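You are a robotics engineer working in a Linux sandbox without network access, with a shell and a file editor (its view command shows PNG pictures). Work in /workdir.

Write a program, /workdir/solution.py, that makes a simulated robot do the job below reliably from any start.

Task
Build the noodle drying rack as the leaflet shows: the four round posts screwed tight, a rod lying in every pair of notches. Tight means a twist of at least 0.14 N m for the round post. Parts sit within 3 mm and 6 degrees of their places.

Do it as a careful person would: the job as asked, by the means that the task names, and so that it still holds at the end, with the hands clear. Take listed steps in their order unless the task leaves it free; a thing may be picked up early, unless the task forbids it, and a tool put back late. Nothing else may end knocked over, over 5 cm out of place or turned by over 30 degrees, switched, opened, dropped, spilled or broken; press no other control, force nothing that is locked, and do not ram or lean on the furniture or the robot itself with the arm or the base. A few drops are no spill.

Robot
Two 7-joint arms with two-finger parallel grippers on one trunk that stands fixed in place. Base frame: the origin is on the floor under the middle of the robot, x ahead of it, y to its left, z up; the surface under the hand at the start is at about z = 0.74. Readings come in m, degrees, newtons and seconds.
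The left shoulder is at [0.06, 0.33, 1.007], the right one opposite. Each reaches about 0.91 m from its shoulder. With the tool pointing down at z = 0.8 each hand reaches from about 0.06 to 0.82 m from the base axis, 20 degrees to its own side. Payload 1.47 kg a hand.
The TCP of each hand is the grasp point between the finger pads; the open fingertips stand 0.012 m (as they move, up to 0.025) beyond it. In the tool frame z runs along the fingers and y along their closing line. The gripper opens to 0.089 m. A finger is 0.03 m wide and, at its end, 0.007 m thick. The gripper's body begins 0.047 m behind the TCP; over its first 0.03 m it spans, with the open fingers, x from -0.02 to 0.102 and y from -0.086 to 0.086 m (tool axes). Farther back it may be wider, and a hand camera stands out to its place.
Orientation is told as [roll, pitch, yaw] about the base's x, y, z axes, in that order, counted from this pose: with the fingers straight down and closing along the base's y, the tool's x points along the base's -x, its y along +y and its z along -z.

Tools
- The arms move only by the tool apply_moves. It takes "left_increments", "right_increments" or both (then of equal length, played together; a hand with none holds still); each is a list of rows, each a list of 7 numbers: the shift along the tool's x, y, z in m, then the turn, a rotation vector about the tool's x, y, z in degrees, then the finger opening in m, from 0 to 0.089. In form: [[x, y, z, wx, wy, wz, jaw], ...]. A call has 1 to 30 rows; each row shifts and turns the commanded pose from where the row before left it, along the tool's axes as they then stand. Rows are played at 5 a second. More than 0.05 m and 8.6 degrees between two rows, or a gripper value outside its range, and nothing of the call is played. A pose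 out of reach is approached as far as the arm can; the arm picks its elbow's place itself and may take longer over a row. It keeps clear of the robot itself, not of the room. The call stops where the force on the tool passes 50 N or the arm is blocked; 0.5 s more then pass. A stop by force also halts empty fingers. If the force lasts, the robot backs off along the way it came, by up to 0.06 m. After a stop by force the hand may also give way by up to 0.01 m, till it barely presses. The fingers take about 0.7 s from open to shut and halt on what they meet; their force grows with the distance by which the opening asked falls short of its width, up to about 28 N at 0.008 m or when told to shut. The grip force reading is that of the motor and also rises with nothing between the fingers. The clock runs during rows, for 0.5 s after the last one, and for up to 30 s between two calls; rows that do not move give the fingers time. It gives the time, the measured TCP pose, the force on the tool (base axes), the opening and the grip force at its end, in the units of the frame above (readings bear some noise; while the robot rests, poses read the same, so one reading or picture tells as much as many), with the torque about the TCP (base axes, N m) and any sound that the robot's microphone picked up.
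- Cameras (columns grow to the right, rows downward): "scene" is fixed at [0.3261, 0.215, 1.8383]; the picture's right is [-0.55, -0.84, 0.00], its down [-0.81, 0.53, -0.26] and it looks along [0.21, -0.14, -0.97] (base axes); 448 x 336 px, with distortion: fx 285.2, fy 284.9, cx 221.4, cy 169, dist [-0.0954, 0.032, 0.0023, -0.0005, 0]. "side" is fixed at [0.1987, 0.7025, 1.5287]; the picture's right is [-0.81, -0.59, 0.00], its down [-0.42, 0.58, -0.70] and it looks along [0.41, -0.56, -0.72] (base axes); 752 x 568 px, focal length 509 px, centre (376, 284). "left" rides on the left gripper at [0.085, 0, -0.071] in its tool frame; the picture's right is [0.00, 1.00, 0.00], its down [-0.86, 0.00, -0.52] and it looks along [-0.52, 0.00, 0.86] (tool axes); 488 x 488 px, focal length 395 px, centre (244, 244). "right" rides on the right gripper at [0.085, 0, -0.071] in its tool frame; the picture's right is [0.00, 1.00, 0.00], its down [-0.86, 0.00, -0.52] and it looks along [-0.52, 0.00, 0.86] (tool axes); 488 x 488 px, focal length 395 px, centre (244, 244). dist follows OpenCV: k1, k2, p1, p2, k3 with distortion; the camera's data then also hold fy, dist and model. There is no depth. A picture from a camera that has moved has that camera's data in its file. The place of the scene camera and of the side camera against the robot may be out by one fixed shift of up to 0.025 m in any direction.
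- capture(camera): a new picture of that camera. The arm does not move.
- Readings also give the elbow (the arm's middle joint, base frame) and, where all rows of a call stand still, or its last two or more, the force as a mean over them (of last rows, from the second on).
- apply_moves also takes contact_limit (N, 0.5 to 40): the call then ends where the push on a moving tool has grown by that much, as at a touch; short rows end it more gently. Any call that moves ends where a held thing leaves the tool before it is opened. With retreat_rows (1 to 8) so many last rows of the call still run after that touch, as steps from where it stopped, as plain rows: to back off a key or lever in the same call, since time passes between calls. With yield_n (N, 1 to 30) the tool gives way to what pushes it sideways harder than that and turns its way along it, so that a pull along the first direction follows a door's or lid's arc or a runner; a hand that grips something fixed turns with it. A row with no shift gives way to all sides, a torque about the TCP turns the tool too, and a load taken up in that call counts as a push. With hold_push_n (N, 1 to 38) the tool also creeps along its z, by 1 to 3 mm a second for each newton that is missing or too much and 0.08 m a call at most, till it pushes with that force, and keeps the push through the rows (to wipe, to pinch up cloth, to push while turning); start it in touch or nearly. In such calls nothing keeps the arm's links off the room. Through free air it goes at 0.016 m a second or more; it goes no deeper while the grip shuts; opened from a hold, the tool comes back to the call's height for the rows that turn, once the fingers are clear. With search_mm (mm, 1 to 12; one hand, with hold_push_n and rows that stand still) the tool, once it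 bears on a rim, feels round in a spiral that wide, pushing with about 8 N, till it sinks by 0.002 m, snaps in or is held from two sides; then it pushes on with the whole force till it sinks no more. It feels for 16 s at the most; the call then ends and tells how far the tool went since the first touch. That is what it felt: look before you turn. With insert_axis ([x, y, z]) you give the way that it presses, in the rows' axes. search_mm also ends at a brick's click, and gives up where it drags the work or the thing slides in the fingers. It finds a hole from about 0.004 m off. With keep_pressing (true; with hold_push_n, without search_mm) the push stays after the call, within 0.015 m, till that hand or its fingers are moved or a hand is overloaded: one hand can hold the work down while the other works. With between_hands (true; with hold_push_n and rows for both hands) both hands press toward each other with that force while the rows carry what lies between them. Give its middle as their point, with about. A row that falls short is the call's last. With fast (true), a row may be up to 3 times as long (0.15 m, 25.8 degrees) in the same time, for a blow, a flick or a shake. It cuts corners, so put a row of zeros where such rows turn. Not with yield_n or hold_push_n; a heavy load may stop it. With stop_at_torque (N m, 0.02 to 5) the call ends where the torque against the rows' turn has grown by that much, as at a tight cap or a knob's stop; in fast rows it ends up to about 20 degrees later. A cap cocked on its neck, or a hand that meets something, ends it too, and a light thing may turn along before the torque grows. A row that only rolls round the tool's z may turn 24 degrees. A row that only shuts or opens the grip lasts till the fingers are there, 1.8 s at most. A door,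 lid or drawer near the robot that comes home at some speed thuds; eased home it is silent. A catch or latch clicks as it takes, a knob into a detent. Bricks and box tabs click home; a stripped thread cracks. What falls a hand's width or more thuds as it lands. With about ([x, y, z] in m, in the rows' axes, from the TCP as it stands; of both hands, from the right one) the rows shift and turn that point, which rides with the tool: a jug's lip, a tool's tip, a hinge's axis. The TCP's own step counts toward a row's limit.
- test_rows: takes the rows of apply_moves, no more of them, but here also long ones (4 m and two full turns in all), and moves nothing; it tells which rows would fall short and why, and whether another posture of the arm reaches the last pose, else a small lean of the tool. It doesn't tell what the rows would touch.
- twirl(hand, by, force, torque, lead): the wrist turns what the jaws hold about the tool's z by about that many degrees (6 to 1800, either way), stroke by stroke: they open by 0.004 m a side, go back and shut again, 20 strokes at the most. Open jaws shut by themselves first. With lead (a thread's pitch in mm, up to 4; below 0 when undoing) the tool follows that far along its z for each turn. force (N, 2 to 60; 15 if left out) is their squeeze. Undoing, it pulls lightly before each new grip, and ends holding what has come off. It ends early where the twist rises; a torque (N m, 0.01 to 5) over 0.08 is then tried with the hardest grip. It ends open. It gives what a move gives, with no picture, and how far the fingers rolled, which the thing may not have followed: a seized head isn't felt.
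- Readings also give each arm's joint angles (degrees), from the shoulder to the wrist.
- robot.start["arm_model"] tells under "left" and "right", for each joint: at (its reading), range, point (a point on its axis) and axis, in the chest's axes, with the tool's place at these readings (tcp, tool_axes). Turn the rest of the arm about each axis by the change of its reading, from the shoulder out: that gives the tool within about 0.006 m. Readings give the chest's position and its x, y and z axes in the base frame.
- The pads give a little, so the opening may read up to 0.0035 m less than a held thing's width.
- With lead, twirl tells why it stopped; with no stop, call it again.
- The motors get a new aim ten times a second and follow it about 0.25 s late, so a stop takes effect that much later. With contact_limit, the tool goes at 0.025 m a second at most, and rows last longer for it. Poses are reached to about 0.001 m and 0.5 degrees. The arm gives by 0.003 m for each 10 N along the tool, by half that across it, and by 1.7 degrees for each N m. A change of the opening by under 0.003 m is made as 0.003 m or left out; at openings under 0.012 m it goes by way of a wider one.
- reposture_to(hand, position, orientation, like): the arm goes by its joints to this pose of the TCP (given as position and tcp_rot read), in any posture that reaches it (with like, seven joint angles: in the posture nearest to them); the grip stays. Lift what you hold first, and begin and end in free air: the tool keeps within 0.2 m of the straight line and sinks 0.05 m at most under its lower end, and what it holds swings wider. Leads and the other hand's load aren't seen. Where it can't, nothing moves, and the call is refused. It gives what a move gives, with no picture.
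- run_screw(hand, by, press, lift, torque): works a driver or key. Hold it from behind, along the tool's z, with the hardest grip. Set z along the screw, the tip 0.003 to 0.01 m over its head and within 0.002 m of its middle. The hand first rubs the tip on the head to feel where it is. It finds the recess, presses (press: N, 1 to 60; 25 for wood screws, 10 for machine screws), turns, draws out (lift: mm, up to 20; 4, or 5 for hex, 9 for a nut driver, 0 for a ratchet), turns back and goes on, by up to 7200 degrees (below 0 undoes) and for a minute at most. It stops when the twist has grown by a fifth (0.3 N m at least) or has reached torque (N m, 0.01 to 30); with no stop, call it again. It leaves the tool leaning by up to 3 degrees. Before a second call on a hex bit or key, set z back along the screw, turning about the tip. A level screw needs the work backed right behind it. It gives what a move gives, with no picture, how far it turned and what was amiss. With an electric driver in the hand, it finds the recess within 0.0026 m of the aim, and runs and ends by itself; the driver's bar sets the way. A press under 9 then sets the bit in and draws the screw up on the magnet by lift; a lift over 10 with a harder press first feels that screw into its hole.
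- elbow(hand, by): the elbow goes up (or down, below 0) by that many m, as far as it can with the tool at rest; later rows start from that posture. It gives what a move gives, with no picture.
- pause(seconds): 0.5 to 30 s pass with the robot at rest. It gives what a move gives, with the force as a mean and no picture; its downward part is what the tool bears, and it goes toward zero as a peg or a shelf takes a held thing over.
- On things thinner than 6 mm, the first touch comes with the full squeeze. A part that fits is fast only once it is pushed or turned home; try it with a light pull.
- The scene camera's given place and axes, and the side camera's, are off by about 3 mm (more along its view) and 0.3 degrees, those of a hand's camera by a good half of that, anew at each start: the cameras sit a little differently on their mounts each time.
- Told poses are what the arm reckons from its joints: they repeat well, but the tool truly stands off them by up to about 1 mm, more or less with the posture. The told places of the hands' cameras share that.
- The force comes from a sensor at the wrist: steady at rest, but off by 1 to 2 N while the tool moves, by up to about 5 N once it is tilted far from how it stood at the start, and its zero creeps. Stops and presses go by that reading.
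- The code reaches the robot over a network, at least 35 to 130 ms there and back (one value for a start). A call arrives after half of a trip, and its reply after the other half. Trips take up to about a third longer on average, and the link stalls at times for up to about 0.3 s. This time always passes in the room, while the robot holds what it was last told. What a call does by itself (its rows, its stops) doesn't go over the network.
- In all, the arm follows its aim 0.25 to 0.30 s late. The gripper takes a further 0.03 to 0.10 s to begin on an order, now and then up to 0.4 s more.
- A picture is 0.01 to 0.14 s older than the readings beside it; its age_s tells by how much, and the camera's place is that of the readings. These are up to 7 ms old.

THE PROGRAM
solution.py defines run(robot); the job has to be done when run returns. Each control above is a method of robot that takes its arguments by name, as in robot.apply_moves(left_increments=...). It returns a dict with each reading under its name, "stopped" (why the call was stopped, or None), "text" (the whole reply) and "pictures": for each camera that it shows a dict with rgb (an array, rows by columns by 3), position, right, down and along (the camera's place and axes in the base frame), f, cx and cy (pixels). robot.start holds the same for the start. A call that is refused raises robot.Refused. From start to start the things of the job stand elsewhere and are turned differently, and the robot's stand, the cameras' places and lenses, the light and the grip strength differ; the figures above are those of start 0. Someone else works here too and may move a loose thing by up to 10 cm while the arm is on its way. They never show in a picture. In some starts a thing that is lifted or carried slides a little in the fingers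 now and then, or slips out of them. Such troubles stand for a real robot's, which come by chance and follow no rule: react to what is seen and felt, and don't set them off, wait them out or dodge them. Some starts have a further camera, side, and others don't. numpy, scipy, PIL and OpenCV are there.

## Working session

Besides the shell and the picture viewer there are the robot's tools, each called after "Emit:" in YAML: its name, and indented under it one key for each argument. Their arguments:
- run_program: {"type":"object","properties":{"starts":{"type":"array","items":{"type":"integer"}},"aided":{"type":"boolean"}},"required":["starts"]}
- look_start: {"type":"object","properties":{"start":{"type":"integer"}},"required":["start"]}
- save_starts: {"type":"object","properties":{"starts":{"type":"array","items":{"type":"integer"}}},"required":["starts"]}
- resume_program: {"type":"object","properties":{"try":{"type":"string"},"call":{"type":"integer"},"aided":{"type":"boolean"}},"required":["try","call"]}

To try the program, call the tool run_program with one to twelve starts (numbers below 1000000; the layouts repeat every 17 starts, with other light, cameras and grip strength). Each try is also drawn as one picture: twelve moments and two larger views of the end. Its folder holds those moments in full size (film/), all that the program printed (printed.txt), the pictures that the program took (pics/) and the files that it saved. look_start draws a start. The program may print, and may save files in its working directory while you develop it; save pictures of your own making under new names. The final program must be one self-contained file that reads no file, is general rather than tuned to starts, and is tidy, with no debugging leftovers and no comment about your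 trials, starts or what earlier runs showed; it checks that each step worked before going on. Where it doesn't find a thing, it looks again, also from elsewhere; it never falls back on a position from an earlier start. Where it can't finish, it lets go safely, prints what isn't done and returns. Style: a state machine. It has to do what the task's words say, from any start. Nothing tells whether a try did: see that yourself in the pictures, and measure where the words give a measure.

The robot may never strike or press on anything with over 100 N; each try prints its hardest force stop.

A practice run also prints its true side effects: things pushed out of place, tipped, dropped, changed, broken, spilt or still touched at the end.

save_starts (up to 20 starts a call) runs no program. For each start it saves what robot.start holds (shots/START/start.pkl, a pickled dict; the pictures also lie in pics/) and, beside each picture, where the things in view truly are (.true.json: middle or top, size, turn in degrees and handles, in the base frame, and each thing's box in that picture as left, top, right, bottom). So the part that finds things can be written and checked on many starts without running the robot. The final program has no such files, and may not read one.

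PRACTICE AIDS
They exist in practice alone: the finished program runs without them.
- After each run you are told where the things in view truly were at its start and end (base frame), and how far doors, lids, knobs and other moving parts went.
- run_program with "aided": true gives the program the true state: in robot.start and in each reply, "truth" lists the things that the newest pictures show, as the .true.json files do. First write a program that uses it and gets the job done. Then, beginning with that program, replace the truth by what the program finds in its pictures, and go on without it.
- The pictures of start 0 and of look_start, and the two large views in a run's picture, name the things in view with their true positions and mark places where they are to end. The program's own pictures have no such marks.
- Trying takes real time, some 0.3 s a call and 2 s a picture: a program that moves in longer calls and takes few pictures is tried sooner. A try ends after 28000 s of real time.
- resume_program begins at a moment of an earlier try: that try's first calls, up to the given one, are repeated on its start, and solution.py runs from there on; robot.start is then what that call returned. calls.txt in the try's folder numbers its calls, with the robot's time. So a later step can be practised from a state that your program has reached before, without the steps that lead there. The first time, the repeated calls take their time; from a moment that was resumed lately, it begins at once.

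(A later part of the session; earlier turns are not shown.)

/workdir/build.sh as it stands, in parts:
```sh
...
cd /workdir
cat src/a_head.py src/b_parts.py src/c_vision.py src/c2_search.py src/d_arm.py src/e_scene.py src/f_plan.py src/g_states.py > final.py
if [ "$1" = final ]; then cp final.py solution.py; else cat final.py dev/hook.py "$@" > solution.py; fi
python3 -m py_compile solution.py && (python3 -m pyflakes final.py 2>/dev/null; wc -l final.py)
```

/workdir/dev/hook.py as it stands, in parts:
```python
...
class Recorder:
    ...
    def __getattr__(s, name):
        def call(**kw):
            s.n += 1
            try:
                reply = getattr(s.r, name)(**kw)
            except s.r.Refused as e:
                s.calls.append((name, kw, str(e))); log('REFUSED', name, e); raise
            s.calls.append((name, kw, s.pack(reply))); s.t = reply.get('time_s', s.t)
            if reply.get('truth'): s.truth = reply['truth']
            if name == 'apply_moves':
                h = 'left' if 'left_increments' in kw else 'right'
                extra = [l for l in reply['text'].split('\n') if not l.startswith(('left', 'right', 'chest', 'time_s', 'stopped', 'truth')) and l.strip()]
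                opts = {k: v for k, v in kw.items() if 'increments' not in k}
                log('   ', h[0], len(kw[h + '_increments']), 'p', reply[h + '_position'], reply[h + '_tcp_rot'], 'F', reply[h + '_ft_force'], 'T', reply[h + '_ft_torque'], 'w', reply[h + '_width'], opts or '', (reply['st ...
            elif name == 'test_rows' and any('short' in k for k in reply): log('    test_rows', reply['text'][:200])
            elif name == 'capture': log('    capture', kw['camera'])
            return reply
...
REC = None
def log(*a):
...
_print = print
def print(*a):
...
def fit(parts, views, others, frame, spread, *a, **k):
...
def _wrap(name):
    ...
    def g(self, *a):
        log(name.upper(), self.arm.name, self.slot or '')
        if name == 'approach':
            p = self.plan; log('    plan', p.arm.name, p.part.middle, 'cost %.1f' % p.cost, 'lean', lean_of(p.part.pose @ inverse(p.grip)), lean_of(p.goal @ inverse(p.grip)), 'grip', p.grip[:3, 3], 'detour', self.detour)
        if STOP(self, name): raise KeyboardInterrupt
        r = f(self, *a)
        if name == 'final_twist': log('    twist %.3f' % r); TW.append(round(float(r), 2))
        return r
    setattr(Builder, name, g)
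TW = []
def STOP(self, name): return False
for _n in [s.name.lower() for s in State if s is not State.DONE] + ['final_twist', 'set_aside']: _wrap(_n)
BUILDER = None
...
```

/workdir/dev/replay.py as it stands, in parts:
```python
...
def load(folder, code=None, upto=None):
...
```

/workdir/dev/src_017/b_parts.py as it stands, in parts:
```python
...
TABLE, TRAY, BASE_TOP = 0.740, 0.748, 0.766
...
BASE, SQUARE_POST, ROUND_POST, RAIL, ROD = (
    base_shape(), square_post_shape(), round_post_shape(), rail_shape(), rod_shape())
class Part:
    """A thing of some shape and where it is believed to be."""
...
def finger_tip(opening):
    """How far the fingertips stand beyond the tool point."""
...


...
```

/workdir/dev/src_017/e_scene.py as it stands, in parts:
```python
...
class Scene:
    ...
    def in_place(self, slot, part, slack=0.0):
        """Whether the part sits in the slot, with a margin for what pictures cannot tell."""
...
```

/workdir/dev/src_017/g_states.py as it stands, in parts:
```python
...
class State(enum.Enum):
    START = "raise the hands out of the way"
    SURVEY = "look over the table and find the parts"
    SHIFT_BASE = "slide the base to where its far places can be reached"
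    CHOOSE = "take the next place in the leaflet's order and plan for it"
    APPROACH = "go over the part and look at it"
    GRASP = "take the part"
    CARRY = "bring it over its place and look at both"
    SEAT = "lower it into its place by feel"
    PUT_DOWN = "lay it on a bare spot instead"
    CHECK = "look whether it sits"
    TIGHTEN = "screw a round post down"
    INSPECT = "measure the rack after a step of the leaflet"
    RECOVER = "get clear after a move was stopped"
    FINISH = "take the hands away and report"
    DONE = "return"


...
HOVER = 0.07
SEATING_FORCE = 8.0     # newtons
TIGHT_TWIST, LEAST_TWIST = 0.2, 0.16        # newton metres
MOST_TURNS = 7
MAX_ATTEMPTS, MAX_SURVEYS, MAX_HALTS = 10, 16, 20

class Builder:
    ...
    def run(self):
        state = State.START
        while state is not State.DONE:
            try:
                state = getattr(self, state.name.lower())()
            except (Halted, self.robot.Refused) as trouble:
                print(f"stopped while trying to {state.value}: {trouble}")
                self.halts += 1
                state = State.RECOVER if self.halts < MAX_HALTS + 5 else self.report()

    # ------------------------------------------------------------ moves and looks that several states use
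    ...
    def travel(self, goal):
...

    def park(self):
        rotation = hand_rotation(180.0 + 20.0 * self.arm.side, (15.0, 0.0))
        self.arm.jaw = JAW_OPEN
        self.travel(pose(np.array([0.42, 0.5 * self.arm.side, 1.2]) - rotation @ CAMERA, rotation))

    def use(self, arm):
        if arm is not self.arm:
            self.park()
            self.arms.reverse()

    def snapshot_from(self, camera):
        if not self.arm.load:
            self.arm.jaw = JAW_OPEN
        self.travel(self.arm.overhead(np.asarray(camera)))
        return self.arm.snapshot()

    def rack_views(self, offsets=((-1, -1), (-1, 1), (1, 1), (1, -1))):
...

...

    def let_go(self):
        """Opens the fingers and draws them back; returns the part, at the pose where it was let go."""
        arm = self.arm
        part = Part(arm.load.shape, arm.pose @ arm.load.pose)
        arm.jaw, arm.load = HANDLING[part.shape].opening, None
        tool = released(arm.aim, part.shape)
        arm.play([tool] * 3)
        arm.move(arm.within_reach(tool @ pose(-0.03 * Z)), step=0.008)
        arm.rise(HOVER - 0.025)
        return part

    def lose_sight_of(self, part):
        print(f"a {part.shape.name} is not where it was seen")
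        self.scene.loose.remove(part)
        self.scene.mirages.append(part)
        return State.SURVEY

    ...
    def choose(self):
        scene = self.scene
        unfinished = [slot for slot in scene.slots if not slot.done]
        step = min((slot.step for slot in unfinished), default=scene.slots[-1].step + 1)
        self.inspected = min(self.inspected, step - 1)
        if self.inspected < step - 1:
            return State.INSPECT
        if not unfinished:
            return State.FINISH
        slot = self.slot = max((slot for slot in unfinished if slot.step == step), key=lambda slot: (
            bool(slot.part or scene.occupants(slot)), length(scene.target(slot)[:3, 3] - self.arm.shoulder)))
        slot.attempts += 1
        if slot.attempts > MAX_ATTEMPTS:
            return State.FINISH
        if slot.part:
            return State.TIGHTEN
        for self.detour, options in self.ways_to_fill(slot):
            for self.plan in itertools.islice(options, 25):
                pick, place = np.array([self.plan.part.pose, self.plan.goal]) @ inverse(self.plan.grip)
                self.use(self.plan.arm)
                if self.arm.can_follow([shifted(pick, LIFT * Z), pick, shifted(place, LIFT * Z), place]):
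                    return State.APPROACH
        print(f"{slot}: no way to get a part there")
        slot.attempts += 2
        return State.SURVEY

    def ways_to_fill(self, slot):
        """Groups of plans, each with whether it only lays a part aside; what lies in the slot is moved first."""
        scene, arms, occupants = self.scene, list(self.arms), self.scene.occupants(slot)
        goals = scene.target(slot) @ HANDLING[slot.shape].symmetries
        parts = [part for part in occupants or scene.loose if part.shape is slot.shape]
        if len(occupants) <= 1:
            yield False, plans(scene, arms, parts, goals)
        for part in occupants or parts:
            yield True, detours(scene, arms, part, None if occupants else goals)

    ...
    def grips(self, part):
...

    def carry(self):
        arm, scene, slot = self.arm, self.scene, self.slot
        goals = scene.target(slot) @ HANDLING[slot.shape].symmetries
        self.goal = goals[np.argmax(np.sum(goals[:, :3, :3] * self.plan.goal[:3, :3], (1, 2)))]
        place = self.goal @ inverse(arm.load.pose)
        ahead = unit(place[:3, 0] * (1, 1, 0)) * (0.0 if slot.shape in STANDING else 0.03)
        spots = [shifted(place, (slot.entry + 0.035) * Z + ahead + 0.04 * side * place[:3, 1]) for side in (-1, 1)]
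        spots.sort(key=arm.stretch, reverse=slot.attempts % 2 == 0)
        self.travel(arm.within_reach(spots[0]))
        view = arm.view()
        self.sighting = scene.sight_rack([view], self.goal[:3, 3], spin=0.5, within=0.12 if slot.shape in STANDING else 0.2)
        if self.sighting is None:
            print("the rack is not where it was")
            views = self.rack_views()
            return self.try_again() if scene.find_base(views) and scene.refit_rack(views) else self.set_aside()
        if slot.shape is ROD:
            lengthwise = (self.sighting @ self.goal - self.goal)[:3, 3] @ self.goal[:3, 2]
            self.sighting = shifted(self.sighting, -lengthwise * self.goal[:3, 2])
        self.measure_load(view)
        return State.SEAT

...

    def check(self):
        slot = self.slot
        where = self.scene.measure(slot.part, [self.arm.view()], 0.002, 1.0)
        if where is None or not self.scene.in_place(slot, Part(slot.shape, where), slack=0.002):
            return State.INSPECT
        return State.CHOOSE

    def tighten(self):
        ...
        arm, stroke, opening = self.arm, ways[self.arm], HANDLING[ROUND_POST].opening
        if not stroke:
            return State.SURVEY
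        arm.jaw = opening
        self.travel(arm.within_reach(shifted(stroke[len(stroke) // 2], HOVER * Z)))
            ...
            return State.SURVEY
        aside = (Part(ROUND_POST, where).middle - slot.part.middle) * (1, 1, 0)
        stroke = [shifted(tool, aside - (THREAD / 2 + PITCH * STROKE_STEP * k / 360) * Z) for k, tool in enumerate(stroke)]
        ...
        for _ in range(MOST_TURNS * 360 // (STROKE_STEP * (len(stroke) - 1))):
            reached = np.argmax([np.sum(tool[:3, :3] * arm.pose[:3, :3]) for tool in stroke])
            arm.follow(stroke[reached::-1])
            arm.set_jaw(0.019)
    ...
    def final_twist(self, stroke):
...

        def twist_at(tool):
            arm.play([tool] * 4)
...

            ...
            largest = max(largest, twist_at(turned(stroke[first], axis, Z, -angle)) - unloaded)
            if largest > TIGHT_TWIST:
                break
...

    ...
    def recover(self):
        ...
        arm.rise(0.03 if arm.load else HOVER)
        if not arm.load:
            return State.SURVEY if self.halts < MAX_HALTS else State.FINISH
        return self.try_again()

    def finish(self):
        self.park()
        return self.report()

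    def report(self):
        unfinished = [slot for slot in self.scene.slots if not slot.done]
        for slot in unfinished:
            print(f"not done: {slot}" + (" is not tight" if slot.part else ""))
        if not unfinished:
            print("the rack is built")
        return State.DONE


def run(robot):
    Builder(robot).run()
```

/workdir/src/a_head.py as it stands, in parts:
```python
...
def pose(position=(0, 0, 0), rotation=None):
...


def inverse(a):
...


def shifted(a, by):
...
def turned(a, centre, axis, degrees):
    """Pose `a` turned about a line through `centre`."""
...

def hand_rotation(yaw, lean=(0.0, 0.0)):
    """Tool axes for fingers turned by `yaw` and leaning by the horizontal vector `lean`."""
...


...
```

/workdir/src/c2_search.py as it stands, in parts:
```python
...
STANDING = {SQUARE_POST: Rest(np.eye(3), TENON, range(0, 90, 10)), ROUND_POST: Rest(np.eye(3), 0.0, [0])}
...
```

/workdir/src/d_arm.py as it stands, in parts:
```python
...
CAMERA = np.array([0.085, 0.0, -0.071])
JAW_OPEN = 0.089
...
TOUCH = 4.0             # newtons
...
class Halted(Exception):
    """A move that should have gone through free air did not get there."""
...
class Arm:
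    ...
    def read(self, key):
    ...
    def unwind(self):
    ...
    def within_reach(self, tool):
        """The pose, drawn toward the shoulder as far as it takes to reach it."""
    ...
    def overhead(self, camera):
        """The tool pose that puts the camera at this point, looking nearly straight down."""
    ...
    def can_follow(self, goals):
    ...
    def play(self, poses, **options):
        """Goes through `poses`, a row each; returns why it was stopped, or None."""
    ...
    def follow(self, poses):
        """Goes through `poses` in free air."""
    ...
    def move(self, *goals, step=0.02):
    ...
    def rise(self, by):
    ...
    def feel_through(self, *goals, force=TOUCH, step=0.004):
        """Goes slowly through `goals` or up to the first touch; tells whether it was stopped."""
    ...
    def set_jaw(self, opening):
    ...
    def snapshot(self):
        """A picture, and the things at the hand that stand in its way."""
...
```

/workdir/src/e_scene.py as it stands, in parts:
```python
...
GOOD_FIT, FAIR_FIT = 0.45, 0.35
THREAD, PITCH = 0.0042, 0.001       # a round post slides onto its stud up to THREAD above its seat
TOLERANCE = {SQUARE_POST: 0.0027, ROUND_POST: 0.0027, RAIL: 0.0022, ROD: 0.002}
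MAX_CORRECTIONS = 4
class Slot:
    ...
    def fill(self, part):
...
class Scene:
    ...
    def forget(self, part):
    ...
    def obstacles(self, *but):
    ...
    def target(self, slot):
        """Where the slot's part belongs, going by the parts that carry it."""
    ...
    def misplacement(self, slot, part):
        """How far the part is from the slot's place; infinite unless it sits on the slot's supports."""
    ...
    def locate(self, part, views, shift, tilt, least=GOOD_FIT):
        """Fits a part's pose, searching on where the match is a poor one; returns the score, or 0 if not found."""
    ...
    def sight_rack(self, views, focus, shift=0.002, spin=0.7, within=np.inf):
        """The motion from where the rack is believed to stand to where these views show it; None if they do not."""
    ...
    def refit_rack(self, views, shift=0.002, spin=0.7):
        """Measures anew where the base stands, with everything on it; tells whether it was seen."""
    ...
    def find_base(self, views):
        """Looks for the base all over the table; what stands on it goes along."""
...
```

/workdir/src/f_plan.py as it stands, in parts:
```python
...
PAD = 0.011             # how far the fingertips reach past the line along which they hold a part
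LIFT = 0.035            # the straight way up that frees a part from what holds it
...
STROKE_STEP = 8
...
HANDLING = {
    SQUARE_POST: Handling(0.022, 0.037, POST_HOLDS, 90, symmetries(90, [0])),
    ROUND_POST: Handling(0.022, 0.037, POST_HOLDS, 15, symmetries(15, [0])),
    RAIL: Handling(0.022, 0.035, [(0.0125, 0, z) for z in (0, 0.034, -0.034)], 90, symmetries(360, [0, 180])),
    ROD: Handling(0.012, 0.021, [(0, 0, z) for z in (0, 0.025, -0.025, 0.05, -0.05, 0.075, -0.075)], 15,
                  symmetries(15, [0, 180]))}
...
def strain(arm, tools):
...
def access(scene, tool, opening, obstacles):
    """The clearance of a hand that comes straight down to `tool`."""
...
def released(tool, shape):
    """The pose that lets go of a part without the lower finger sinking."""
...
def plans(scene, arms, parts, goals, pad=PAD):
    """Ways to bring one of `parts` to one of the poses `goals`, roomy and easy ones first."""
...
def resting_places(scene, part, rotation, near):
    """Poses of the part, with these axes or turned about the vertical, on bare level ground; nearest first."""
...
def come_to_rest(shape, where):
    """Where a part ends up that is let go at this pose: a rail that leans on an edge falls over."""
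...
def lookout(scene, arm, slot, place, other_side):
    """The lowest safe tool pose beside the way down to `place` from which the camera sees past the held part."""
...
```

```bash
cd /workdir && python3 - <<'EOF'
import re
p='src/g_states.py'
s=open(p).read()
def rep(a,b,n=1):
    global s
    assert s.count(a)==n, (a, s.count(a))
    s=s.replace(a,b)

rep('''    PUT_DOWN = "lay it on a bare spot instead"
''','''    PUT_DOWN = "lay it on a bare spot instead"
    ADJUST = "shift a seated part to the middle of its place"
''')
rep('''TIGHT_TWIST, LEAST_TWIST = 0.2, 0.16        # newton metres
''','''FULL_TWIST, GOOD_TWIST, LEAST_TWIST = 0.2, 0.17, 0.15       # newton metres
''')
rep('''            except (Halted, self.robot.Refused) as trouble:
                print(f"stopped while trying to {state.value}: {trouble}")
                self.halts += 1
                state = State.RECOVER if self.halts < MAX_HALTS + 5 else self.report()
''','''            except Exception as trouble:        # whatever went wrong, the hand has to get clear
                print(f"stopped while trying to {state.value}: {trouble}")
                self.halts += 1
                if state is State.FINISH:
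                    state = self.report()
                else:
                    state = State.RECOVER if self.halts < MAX_HALTS + 5 else State.FINISH
''')
rep('''        rotation = hand_rotation(180.0 + 20.0 * self.arm.side, (15.0, 0.0))
        self.arm.jaw = JAW_OPEN
        self.travel(pose(np.array([0.42, 0.5 * self.arm.side, 1.2]) - rotation @ CAMERA, rotation))

    def use(self, arm):
        if arm is not self.arm:
            self.park()
            self.arms.reverse()

    def snapshot_from(self, camera):
        if not self.arm.load:
            self.arm.jaw = JAW_OPEN
        self.travel(self.arm.overhead(np.asarray(camera)))
        return self.arm.snapshot()
''','''        """Takes the hand aside and high up, where the arm has room to take a relaxed posture again."""
        arm = self.arm
        rotation = hand_rotation(180.0 + 20.0 * arm.side, (15.0, 0.0))
        for _ in range(2):
            self.head_for(pose(np.array([0.42, 0.5 * arm.side, 1.2]) - rotation @ CAMERA, rotation))
            if not arm.wound or arm.pose[2, 3] < 1.1:
                break
            arm.unwind()

    def use(self, arm):
        if arm is not self.arm or arm.wound:
            self.park()
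        if arm is not self.arm:
            self.arms.reverse()

    def head_for(self, goal):
        """Travels as near to `goal` as the arm gets, with empty fingers wide open."""
        if not self.arm.load:
            self.arm.jaw = JAW_OPEN
        with contextlib.suppress(OutOfReach):
            self.travel(goal)

    def snapshot_from(self, camera):
        self.head_for(self.arm.overhead(np.asarray(camera)))
        return self.arm.snapshot()
''')
rep('''    def let_go(self):
        """Opens the fingers and draws them back; returns the part, at the pose where it was let go."""
        arm = self.arm
        part = Part(arm.load.shape, arm.pose @ arm.load.pose)
        arm.jaw, arm.load = HANDLING[part.shape].opening, None
        tool = released(arm.aim, part.shape)
        arm.play([tool] * 3)
        arm.move(arm.within_reach(tool @ pose(-0.03 * Z)), step=0.008)
        arm.rise(HOVER - 0.025)
        return part

    def lose_sight_of(self, part):
        print(f"a {part.shape.name} is not where it was seen")
        self.scene.loose.remove(part)
''','''    def let_go(self, shape):
        """Opens the fingers and draws them back."""
        arm = self.arm
        arm.jaw, arm.load = HANDLING[shape].opening, None
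        tool = released(arm.aim, shape)
        arm.play([tool] * 3)
        arm.move(arm.within_reach(tool @ pose(-0.03 * Z)), step=0.008)
        arm.rise(HOVER - 0.025)

    def lose_sight_of(self, part):
        print(f"a {part.shape.name} is not where it was seen")
        self.scene.forget(part)
''')
rep('''        slot.attempts += 1
        if slot.attempts > MAX_ATTEMPTS:
            return State.FINISH
        if slot.part:
            return State.TIGHTEN
''','''        if slot.correction is not None:
            slot.corrections += 1
        elif slot.attempts >= MAX_ATTEMPTS:
            return State.FINISH
        else:
            slot.attempts += 1
            if slot.part:
                return State.TIGHTEN
''')
rep('''                    return State.APPROACH
        print(f"{slot}: no way to get a part there")
''','''                    return State.APPROACH
        print(f"{slot}: no way to get a part there")
        if slot.part:
            slot.correction, slot.corrections = None, MAX_CORRECTIONS
            return State.CHOOSE
''')
rep('''        goals = scene.target(slot) @ HANDLING[slot.shape].symmetries
        parts = [part for part in occupants''','''        if slot.part:
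            yield False, plans(scene, arms, [slot.part], shifted(slot.part.pose, slot.correction)[None])
            return
        goals = scene.target(slot) @ HANDLING[slot.shape].symmetries
        parts = [part for part in occupants''')
rep('''        self.scene.loose.remove(part)
        arm.load = Part(''','''        if part is self.slot.part:
            return State.ADJUST
        self.scene.forget(part)
        arm.load = Part(''')
a=s.index('    def carry(self):'); b=s.index('    def check(self):')
s=s[:a]+'''    def adjust(self):
        arm, slot = self.arm, self.slot
        start, lifted = arm.pose, shifted(arm.aim, 0.0015 * (slot.shape is ROD) * Z)
        arm.feel_through(lifted, shifted(lifted, slot.correction), step=0.002)
        slot.part.pose, slot.correction = shifted(slot.part.pose, (arm.pose - start)[:3, 3] * (1, 1, 0)), None
        self.let_go(slot.shape)
        return State.CHECK

    def carry(self):
        arm, scene, slot = self.arm, self.scene, self.slot
        goals = scene.target(slot) @ HANDLING[slot.shape].symmetries
        self.goal = goals[np.argmax(np.sum(goals[:, :3, :3] * self.plan.goal[:3, :3], (1, 2)))]
        self.travel(lookout(scene, arm, slot, self.goal @ inverse(arm.load.pose), slot.attempts % 2 == 0))
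        view = arm.view()
        self.sighting = scene.sight_rack([view], self.goal[:3, 3], spin=0.5, within=0.12 if slot.shape in STANDING else 0.2)
        if self.sighting is None:
            print("the rack is not where it was")
            views = self.rack_views()
            return self.try_again() if scene.find_base(views) and scene.refit_rack(views) else self.set_aside()
        if slot.shape is ROD:       # a rod that has tipped in the fingers is levelled by the rails
            lengthwise = (self.sighting @ self.goal - self.goal)[:3, 3] @ self.goal[:3, 2]
            self.sighting = shifted(self.sighting, -lengthwise * self.goal[:3, 2])
        elif self.load_has_slid(view) and not self.can_set_down(self.goal):
            return self.set_aside()
        return State.SEAT

    def load_has_slid(self, view):
        """Measures how the part sits in the fingers; tells whether it has slid or tipped there."""
        arm = self.arm
        view.in_hand = view.in_hand[:1]
        held, grip = Part(arm.load.shape, arm.pose @ arm.load.pose), arm.pose @ pose((finger_tip(0.0) - PAD) * Z)
        best = firm = fit([held], [view], [], grip, [0.001, 0.0007, 0.001, 0.5, 1.0, 0.5])
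        for tip in (0, 9, -9, 18, -18, 27, -27):
            guess = shifted(turned(np.eye(4), grip[:3, 3], grip[:3, 1], tip), -0.003 * Z)
            found = fit([Part(held.shape, guess @ held.pose)], [view], [], grip, [0.004, 0.0007, 0.004, 0.5, 4.0, 0.5])
            sunk = (found.motion @ guess @ grip - grip)[2, 3] < 0.0015
            if sunk and found.score > max(best.score, firm.score + 0.03 + 0.003 * abs(tip)):
                best = found._replace(motion=found.motion @ guess)
            if best.score > 0.6:
                break
        if best.score > FAIR_FIT:
            arm.load.pose = inverse(arm.pose) @ best.motion @ held.pose
        return best is not firm

    def can_set_down(self, goal):
        """Whether the hand can bring its load to the pose `goal` and open there."""
        arm, scene, shape = self.arm, self.scene, self.arm.load.shape
        tool = goal @ inverse(arm.load.pose)
        return (np.isfinite(strain(arm, tool))
                and access(scene, released(tool, shape), HANDLING[shape].opening, scene.obstacles()) > 0.0005)

    def seat(self):
        arm, slot = self.arm, self.slot
        rest = THREAD if slot.shape is ROUND_POST else 0.0
        goal = shifted(self.sighting @ self.goal, rest * Z)
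        place, depth = goal @ inverse(arm.load.pose), slot.entry - rest
        allowed = depth + 0.013 if slot.shape is ROD else min(depth / 2, 0.006)     # a rod may hang low in the fingers

        def gap():
            return (arm.pose @ arm.load.pose - goal)[2, 3]

        top = max((arm.aim - place)[2, 3], depth + 0.02)
        way = [arm.within_reach(shifted(place, height * Z)) for height in (top, *np.linspace(top, depth + 0.006, 4))]
        if not arm.feel_through(*way, force=SEATING_FORCE, step=0.005):
            arm.feel_through(shifted(place, -0.006 * Z), force=SEATING_FORCE, step=0.002)
        if self.grips(slot) and allowed < gap() < depth + 0.004:
            arm.play([arm.aim] * 5, hold_push_n=SEATING_FORCE, search_mm=4, insert_axis=(-arm.pose[2, :3]).tolist())
        if not self.grips(slot):
            raise Halted("the fingers lost their hold")
        if gap() > allowed:
            print(f"{slot}: it does not go in")
            arm.rise(LIFT)
            return self.try_again()
        slot.fill(Part(slot.shape, shifted(self.goal, rest * Z)))
        self.let_go(slot.shape)
        return State.CHECK

    def try_again(self):
        self.slot.attempts += 1
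        if self.detour or self.slot.attempts % 4 == 0 or self.halts >= MAX_HALTS:
            return self.set_aside()
        return State.CARRY

    def set_aside(self):
        """Plans to put the held part on a bare spot, a new one after each halt, or else back where it was."""
        arm = self.arm
        held, goal = Part(arm.load.shape, arm.pose @ arm.load.pose), self.plan.part.pose
        places = filter(self.can_set_down, resting_places(self.scene, held, self.plan.goal[:3, :3], held.middle))
        for place in itertools.islice(places, 3 * self.halts, 3 * self.halts + 60, 4):
            tool = place @ inverse(arm.load.pose)
            if arm.can_follow([shifted(tool, LIFT * Z), tool]):
                goal = place
                break
        self.plan, self.detour = self.plan._replace(goal=goal), True
        return State.PUT_DOWN

    def put_down(self):
        arm = self.arm
        tool = self.plan.goal @ inverse(arm.load.pose)
        self.travel(arm.within_reach(shifted(tool, LIFT * Z)))
        if not arm.feel_through(shifted(tool, 0.006 * Z)):
            arm.feel_through(shifted(tool, -0.003 * Z), force=TOUCH - 1.0, step=0.001)
        part = Part(arm.load.shape, come_to_rest(arm.load.shape, arm.pose @ arm.load.pose))
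        self.scene.loose.append(part)
        self.let_go(part.shape)
        views = [arm.view(self.snapshot_from(part.middle * (1, 1, 0) + (-0.03, aside, 1.19))) for aside in (-0.08, 0.08)]
        return State.CHOOSE if self.scene.locate(part, views, 0.004, 1.5) else self.lose_sight_of(part)

'''+s[b:]
rep('''        if where is None or not self.scene.in_place(slot, Part(slot.shape, where), slack=0.002):
''','''        if where is None or self.scene.misplacement(slot, Part(slot.shape, where)) > TOLERANCE[slot.shape] + 0.002:
''')
a=s.index('        aside = (Part(ROUND_POST, where).middle'); b=s.index('        def twist_at(tool):')
s=s[:a]+'''        axis = Part(ROUND_POST, where).middle
        aside = (axis - slot.part.middle) * (1, 1, 0)
        stroke = [shifted(tool, aside - (THREAD / 2 + PITCH * STROKE_STEP * k / 360) * Z) for k, tool in enumerate(stroke)]
        if arm.feel_through(*[arm.within_reach(shifted(stroke[len(stroke) // 2], height * Z)) for height in (0.05, 0.03, 0.0)]):
            raise Halted("the fingers met something on the way down")
        turns, wanted = 0.0, GOOD_TWIST
        while turns < MOST_TURNS and not slot.tight:
            arm.follow(stroke[nearest(stroke, arm.pose)::-1])
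            arm.set_jaw(TURNING_GRIP)
            met_resistance = arm.play(stroke[1:], stop_at_torque=0.14)
            arm.set_jaw(opening)
            turns += STROKE_STEP * (len(stroke) - 1) / 360
            if met_resistance or turns > THREAD / PITCH + 0.7:
                slot.tight = self.final_twist(stroke, axis) > wanted
                wanted = max(wanted - 0.01, LEAST_TWIST)
        if slot.tight:
            slot.part.pose = shifted(slot.part.pose, (scene.target(slot) - slot.part.pose)[2, 3] * Z)
        else:
            print(f"{slot}: it does not get tight")
            slot.attempts += 2
        self.let_go(ROUND_POST)
        return State.CHECK if slot.tight else State.INSPECT

    def final_twist(self, stroke, axis):
        """Turns the post on in small steps, with the hardest grip; returns the largest twist that it took."""
        arm = self.arm

'''+s[b:]
rep('''        reached = np.argmax([np.sum(tool[:3, :3] * arm.pose[:3, :3]) for tool in stroke])
        first =''','''        reached = nearest(stroke, arm.pose)
        first =''')
rep('''        self.goal = goals[np.argmax(np.sum(goals[:, :3, :3] * self.plan.goal[:3, :3], (1, 2)))]
''','''        self.goal = goals[nearest(goals, self.plan.goal)]
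''')
rep('if largest > TIGHT_TWIST:','if largest > FULL_TWIST:')
rep('''MOST_TURNS = 7
''','''TURNING_GRIP, MOST_TURNS = 0.016, 7
''')
rep('''        if not arm.load:
            return State.SURVEY if self.halts < MAX_HALTS else State.FINISH
        return self.try_again()

    def finish(self):
        self.park()
        return self.report()

    def report(self):
        unfinished = [slot for slot in self.scene.slots if not slot.done]
        for slot in unfinished:
            print(f"not done: {slot}" + (" is not tight" if slot.part else ""))
        if not unfinished:
            print("the rack is built")
        return State.DONE
''','''        if not arm.load:
            return State.SURVEY if self.halts < MAX_HALTS else State.FINISH
        self.use(arm)
        return self.try_again()

    def finish(self):
        arm = self.arm
        if arm.load:        # it is lowered until it rests on something
            with contextlib.suppress(OutOfReach):
                arm.feel_through(shifted(arm.aim, (TABLE - arm.aim[2, 3]) * Z))
            self.let_go(arm.load.shape)
        self.park()
        return self.report()

    def report(self):
        faults = []
        for slot in self.scene.slots:
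            if not slot.part:
                faults.append(f"{slot} is missing")
            elif self.scene.misplacement(slot, slot.part) > 0.003:
                faults.append(f"{slot} is out of its place")
            elif slot.shape is ROUND_POST and not slot.tight:
                faults.append(f"{slot} is not tight")
        print("\\n".join(f"not done: {fault}" for fault in faults) or "the rack is built")
        return State.DONE
''')
open(p,'w').write(s)

p='src/a_head.py'
s=open(p).read()
rep('''def hand_rotation(yaw''','''def nearest(poses, to):
    """The index of the pose whose axes are most like those of `to`."""
    return np.argmax(np.sum(np.asarray(poses)[:, :3, :3] * to[:3, :3], (1, 2)))


def hand_rotation(yaw''')
open(p,'w').write(s)

p='dev/hook.py'
s=open(p).read()
rep('''        r = f(self, *a)
''','''        try:
            r = f(self, *a)
        except (Halted, REC.Refused):
            raise
        except Exception:
            _print(traceback.format_exc()[-1200:]); log(traceback.format_exc()); raise
''')
rep('''            elif name == 'capture':''','''            elif name == 'reposture_to': log('    reposture', kw['hand'], reply[kw['hand'] + '_position'], reply[kw['hand'] + '_tcp_rot'], reply[kw['hand'] + '_joint angles'], reply['stopped'] or '')
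            elif name == 'capture':''')
rep("""'w', reply[h + '_width'], opts""","""'w', reply[h + '_width'], 'j', np.round(reply[h + '_joint angles'])[[0, 2, 6]].astype(int), opts""")
open(p,'w').write(s)
EOF
./build.sh; cat dev/t6.py; cat dev/replay.py | head -60
```

```text
1899 final.py
exec(open('/workdir/dev/vlib.py').read())
M=load('dev/mounts.pkl'); ims=[]; SC={}
for s in [int(a) for a in sys.argv[1:]]:
    D=load(f'runs/015_start{s}/data.pkl'); P0=true_parts(D['truth']); t=time.time()
    sv=[p for p in D['views'] if p['tag']=='survey']; B={a:white_balance([p for p in sv if p['arm']==a]) for a in('left','right')}
    sc=Scene(); ok=sc.find_base([mkview(p,np.eye(4),B[p['arm']]) for p in sv])
    S=Survey([mkview(p,M[s,p['arm']],B[p['arm']]) for p in sv]); sc.take_stock(S.views); sc.ground=Ground(S.views,sc.base,sc.loose); sc.note_holders()
    out=f'{s} {time.time()-t:.1f}s edge {sc.ground.edge:.3f} miss {[sc.missing(k) for k in STOCK]} '
    for p in sc.others():
        f=fit([p],S.views,sc.others(p),pose(p.middle),[.001]*3+[.5]*3)
        out+=f"{p.shape.name[:3]}:{min(length(p.middle-o.middle) for o in P0 if o.shape is p.shape)*1000:.0f}/{f.score*100:.0f} "
    print(out)
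    im=S.colours(0.744).astype(np.uint8); h=sc.ground.heights; im[...,0]=np.where(h>0.75,255,im[...,0]); im[...,1]=np.where(abs(h-TRAY)<1e-3,im[...,1]//2,im[...,1])
    ims.append(cv2.resize(im[::-1,::-1,::-1],None,fx=0.6,fy=0.6)); 
    for p in sc.others(): p.shape=p.shape.name
    SC[s]=(sc.base.pose,[(p.shape,p.pose) for p in sc.loose],sc.holders,sc.ground.__dict__)
save('v/a.png',ims,3); pickle.dump(SC,open('dev/scenes.pkl','wb'))
"""Replays a recorded try offline: replay.load(folder, code) -> module, robot"""
import pickle, cv2, numpy as np, types, sys, os
class Refused(Exception): pass
def unpack(r):
    if isinstance(r, str): return r
    out = dict(r)
    out['pictures'] = {c: {**{k: v for k, v in p.items() if k != 'png'}, 'rgb': cv2.imdecode(p['png'], 1)} for c, p in r['pictures'].items()}
    return out
class Fake:
    Refused = Refused
    def __init__(s, folder, upto=None):
        first, s.calls = pickle.load(open(folder + '/calls.pkl', 'rb'))
        s.start = unpack(first); s.i = 0; s.upto = upto or len(s.calls)
    def __getattr__(s, name):
        def call(**kw):
            if s.i >= s.upto: raise KeyboardInterrupt
            n, k, r = s.calls[s.i]
            if n != name:
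                print('DIVERGED at', s.i, n, name); raise KeyboardInterrupt
            s.i += 1
            if isinstance(r, str): raise Refused(r)
            return unpack(r)
        return call
def module(path):
    m = types.ModuleType('sol'); sys.modules['sol'] = m
    exec(compile(open(path).read(), path, 'exec'), m.__dict__)
    return m
def load(folder, code=None, upto=None):
    return module(code or folder + '/solution.py'), Fake(folder, upto)
```

```bash
cd /workdir && grep -n "View(" dev/*.py | head; ls runs | grep 015 | tr '\n' ' '; sed -n 1,12p dev/vlib.py
```

```text
dev/t2.py:11:            p=D['views'][i]; v=View(p,m,[]); P=Part(pads(p['width']),p['tool'])
dev/vlib.py:6:def mkview(p,mount=np.eye(4),bal=np.ones(3)): return View(p,[fingers(p['tool'],p['width'])],mount,bal)
015_start1 015_start10 015_start14 015_start15 015_start16 015_start2 015_start4 015_start5 015_start7 015_start9 import pickle,sys,os,time,glob
for _f in ('a_head','b_parts','c_vision','c2_search','d_arm','e_scene','f_plan','g_states'):
    if os.path.exists(f'/workdir/src/{_f}.py'): exec(compile(open(f'/workdir/src/{_f}.py').read(),_f,'exec'))
np.set_printoptions(precision=4,suppress=True,linewidth=170)
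def load(f): return pickle.load(open(f,'rb'))
def mkview(p,mount=np.eye(4),bal=np.ones(3)): return View(p,[fingers(p['tool'],p['width'])],mount,bal)
def lying(yaw,roll=0): return turn(Z,yaw)@LYING@turn(Z,roll)
def true_parts(T):
    P=[]
    for t in T:
        c=np.array(t['centre'])
        if 'base' in t['name']: P.append(Part(BASE,pose([c[0],c[1],BASE_TOP],turn(Z,t['yaw']))))
```

```bash
cd /workdir && sed -i "s/return View(p,\[fingers(p\['tool'\],p\['width'\])\],mount,bal)/return View(p,[fingers(p['tool'],p['width'])],p.get('arm','left'),mount,bal)/" dev/vlib.py && cp dev/scenes.pkl dev/scenes_old.pkl && (timeout 560 python3 dev/t6.py 1 2 4 5 7 > /tmp/t6a.txt 2>&1 & timeout 560 python3 dev/t6.py 9 10 14 15 16 > /tmp/t6b.txt 2>&1; wait; cat /tmp/t6a.txt /tmp/t6b.txt); cp dev/scenes_old.pkl dev/scenes.pkl
```

```text
1 63.9s edge 0.446 miss [0, 0, 0, 0] bas:1/74 rai:1/80 rai:1/78 rai:1/78 rod:1/83 rod:1/82 rod:1/76 rod:1/81 rod:1/80 rod:1/80 rod:1/78 rod:32/73 rou:1/83 rou:1/82 rou:1/84 rou:1/80 squ:2/78 squ:2/72 squ:2/71 squ:6/49 rai:2/77 
2 37.3s edge 0.446 miss [0, 0, 0, 0] bas:4/66 rai:1/77 rai:1/75 rai:1/75 rai:1/74 rod:2/62 rod:2/70 rod:2/68 rod:2/68 rod:1/65 rod:31/60 rod:2/64 rod:2/62 rou:1/81 rou:1/76 rou:1/75 rou:1/78 squ:1/76 squ:3/75 squ:1/74 squ:2/73 
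4 38.7s edge 0.298 miss [0, 0, 0, 0] bas:2/77 rai:1/74 rai:1/74 rai:1/72 rai:1/74 rod:2/71 rod:1/69 rod:31/67 rod:1/67 rod:2/67 rod:1/67 rod:1/67 rod:1/65 rou:1/82 rou:1/80 rou:1/81 rou:1/74 squ:1/68 squ:1/67 squ:1/65 squ:1/65 
5 72.2s edge 0.346 miss [0, 0, 0, 0] bas:3/64 rai:1/75 rai:0/74 rai:1/74 rod:0/65 rod:0/58 rod:32/59 rod:0/60 rod:0/58 rod:1/60 rod:1/59 rou:1/82 rou:1/79 rou:1/79 rou:1/77 squ:1/70 squ:1/73 squ:1/69 squ:1/68 rai:2/77 rod:1/56 
7 25.4s edge 0.396 miss [0, 0, 0, 0] bas:3/76 rai:1/76 rai:1/73 rai:1/72 rai:1/73 rod:0/67 rod:1/66 rod:1/62 rod:1/62 rod:0/61 rod:0/61 rod:1/60 rod:32/59 rou:2/79 rou:2/79 rou:2/78 rou:1/78 squ:1/69 squ:2/71 squ:2/69 squ:1/61 
9 39.8s edge 0.446 miss [0, 0, 0, 0] bas:2/55 rai:3/79 rai:3/80 rai:1/77 rai:2/76 rod:1/66 rod:1/65 rod:1/60 rod:1/59 rod:1/59 rod:1/56 rod:1/54 rod:32/49 rou:2/85 rou:3/87 rou:2/81 rou:3/81 squ:3/71 squ:2/71 squ:2/71 squ:3/64 
10 36.7s edge 0.446 miss [0, 0, 0, 0] bas:1/60 rai:2/76 rai:1/75 rai:2/69 rai:2/74 rod:1/61 rod:1/59 rod:2/57 rod:1/57 rod:33/56 rod:1/56 rod:1/52 rod:1/50 rou:1/74 rou:1/80 rou:1/79 rou:1/74 squ:1/66 squ:2/76 squ:1/71 squ:1/66 
14 33.4s edge 0.446 miss [0, 0, 0, 0] bas:2/67 rai:3/76 rai:3/76 rai:2/75 rai:2/65 rod:1/75 rod:1/73 rod:1/73 rod:1/72 rod:1/68 rod:1/67 rod:1/67 rod:33/61 rou:2/85 rou:2/80 rou:2/67 rou:3/68 squ:2/73 squ:2/68 squ:2/65 squ:2/66 
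15 46.2s edge 0.396 miss [0, 0, 0, 0] bas:1/59 rai:1/66 rai:1/66 rai:1/64 rai:1/64 rod:1/64 rod:1/64 rod:1/60 rod:1/62 rod:1/60 rod:1/58 rod:1/58 rod:63/55 rou:1/71 rou:1/70 rou:1/65 rou:2/60 squ:3/59 squ:2/57 squ:1/58 squ:1/55 
16 35.6s edge 0.446 miss [0, 0, 0, 0] bas:2/65 rai:2/81 rai:2/81 rai:2/79 rai:2/78 rod:1/77 rod:2/77 rod:1/76 rod:1/73 rod:1/73 rod:1/71 rod:1/72 rod:33/70 rou:1/86 rou:1/85 rou:1/84 rou:1/84 squ:1/72 squ:2/72 squ:1/69 squ:1/69 
```

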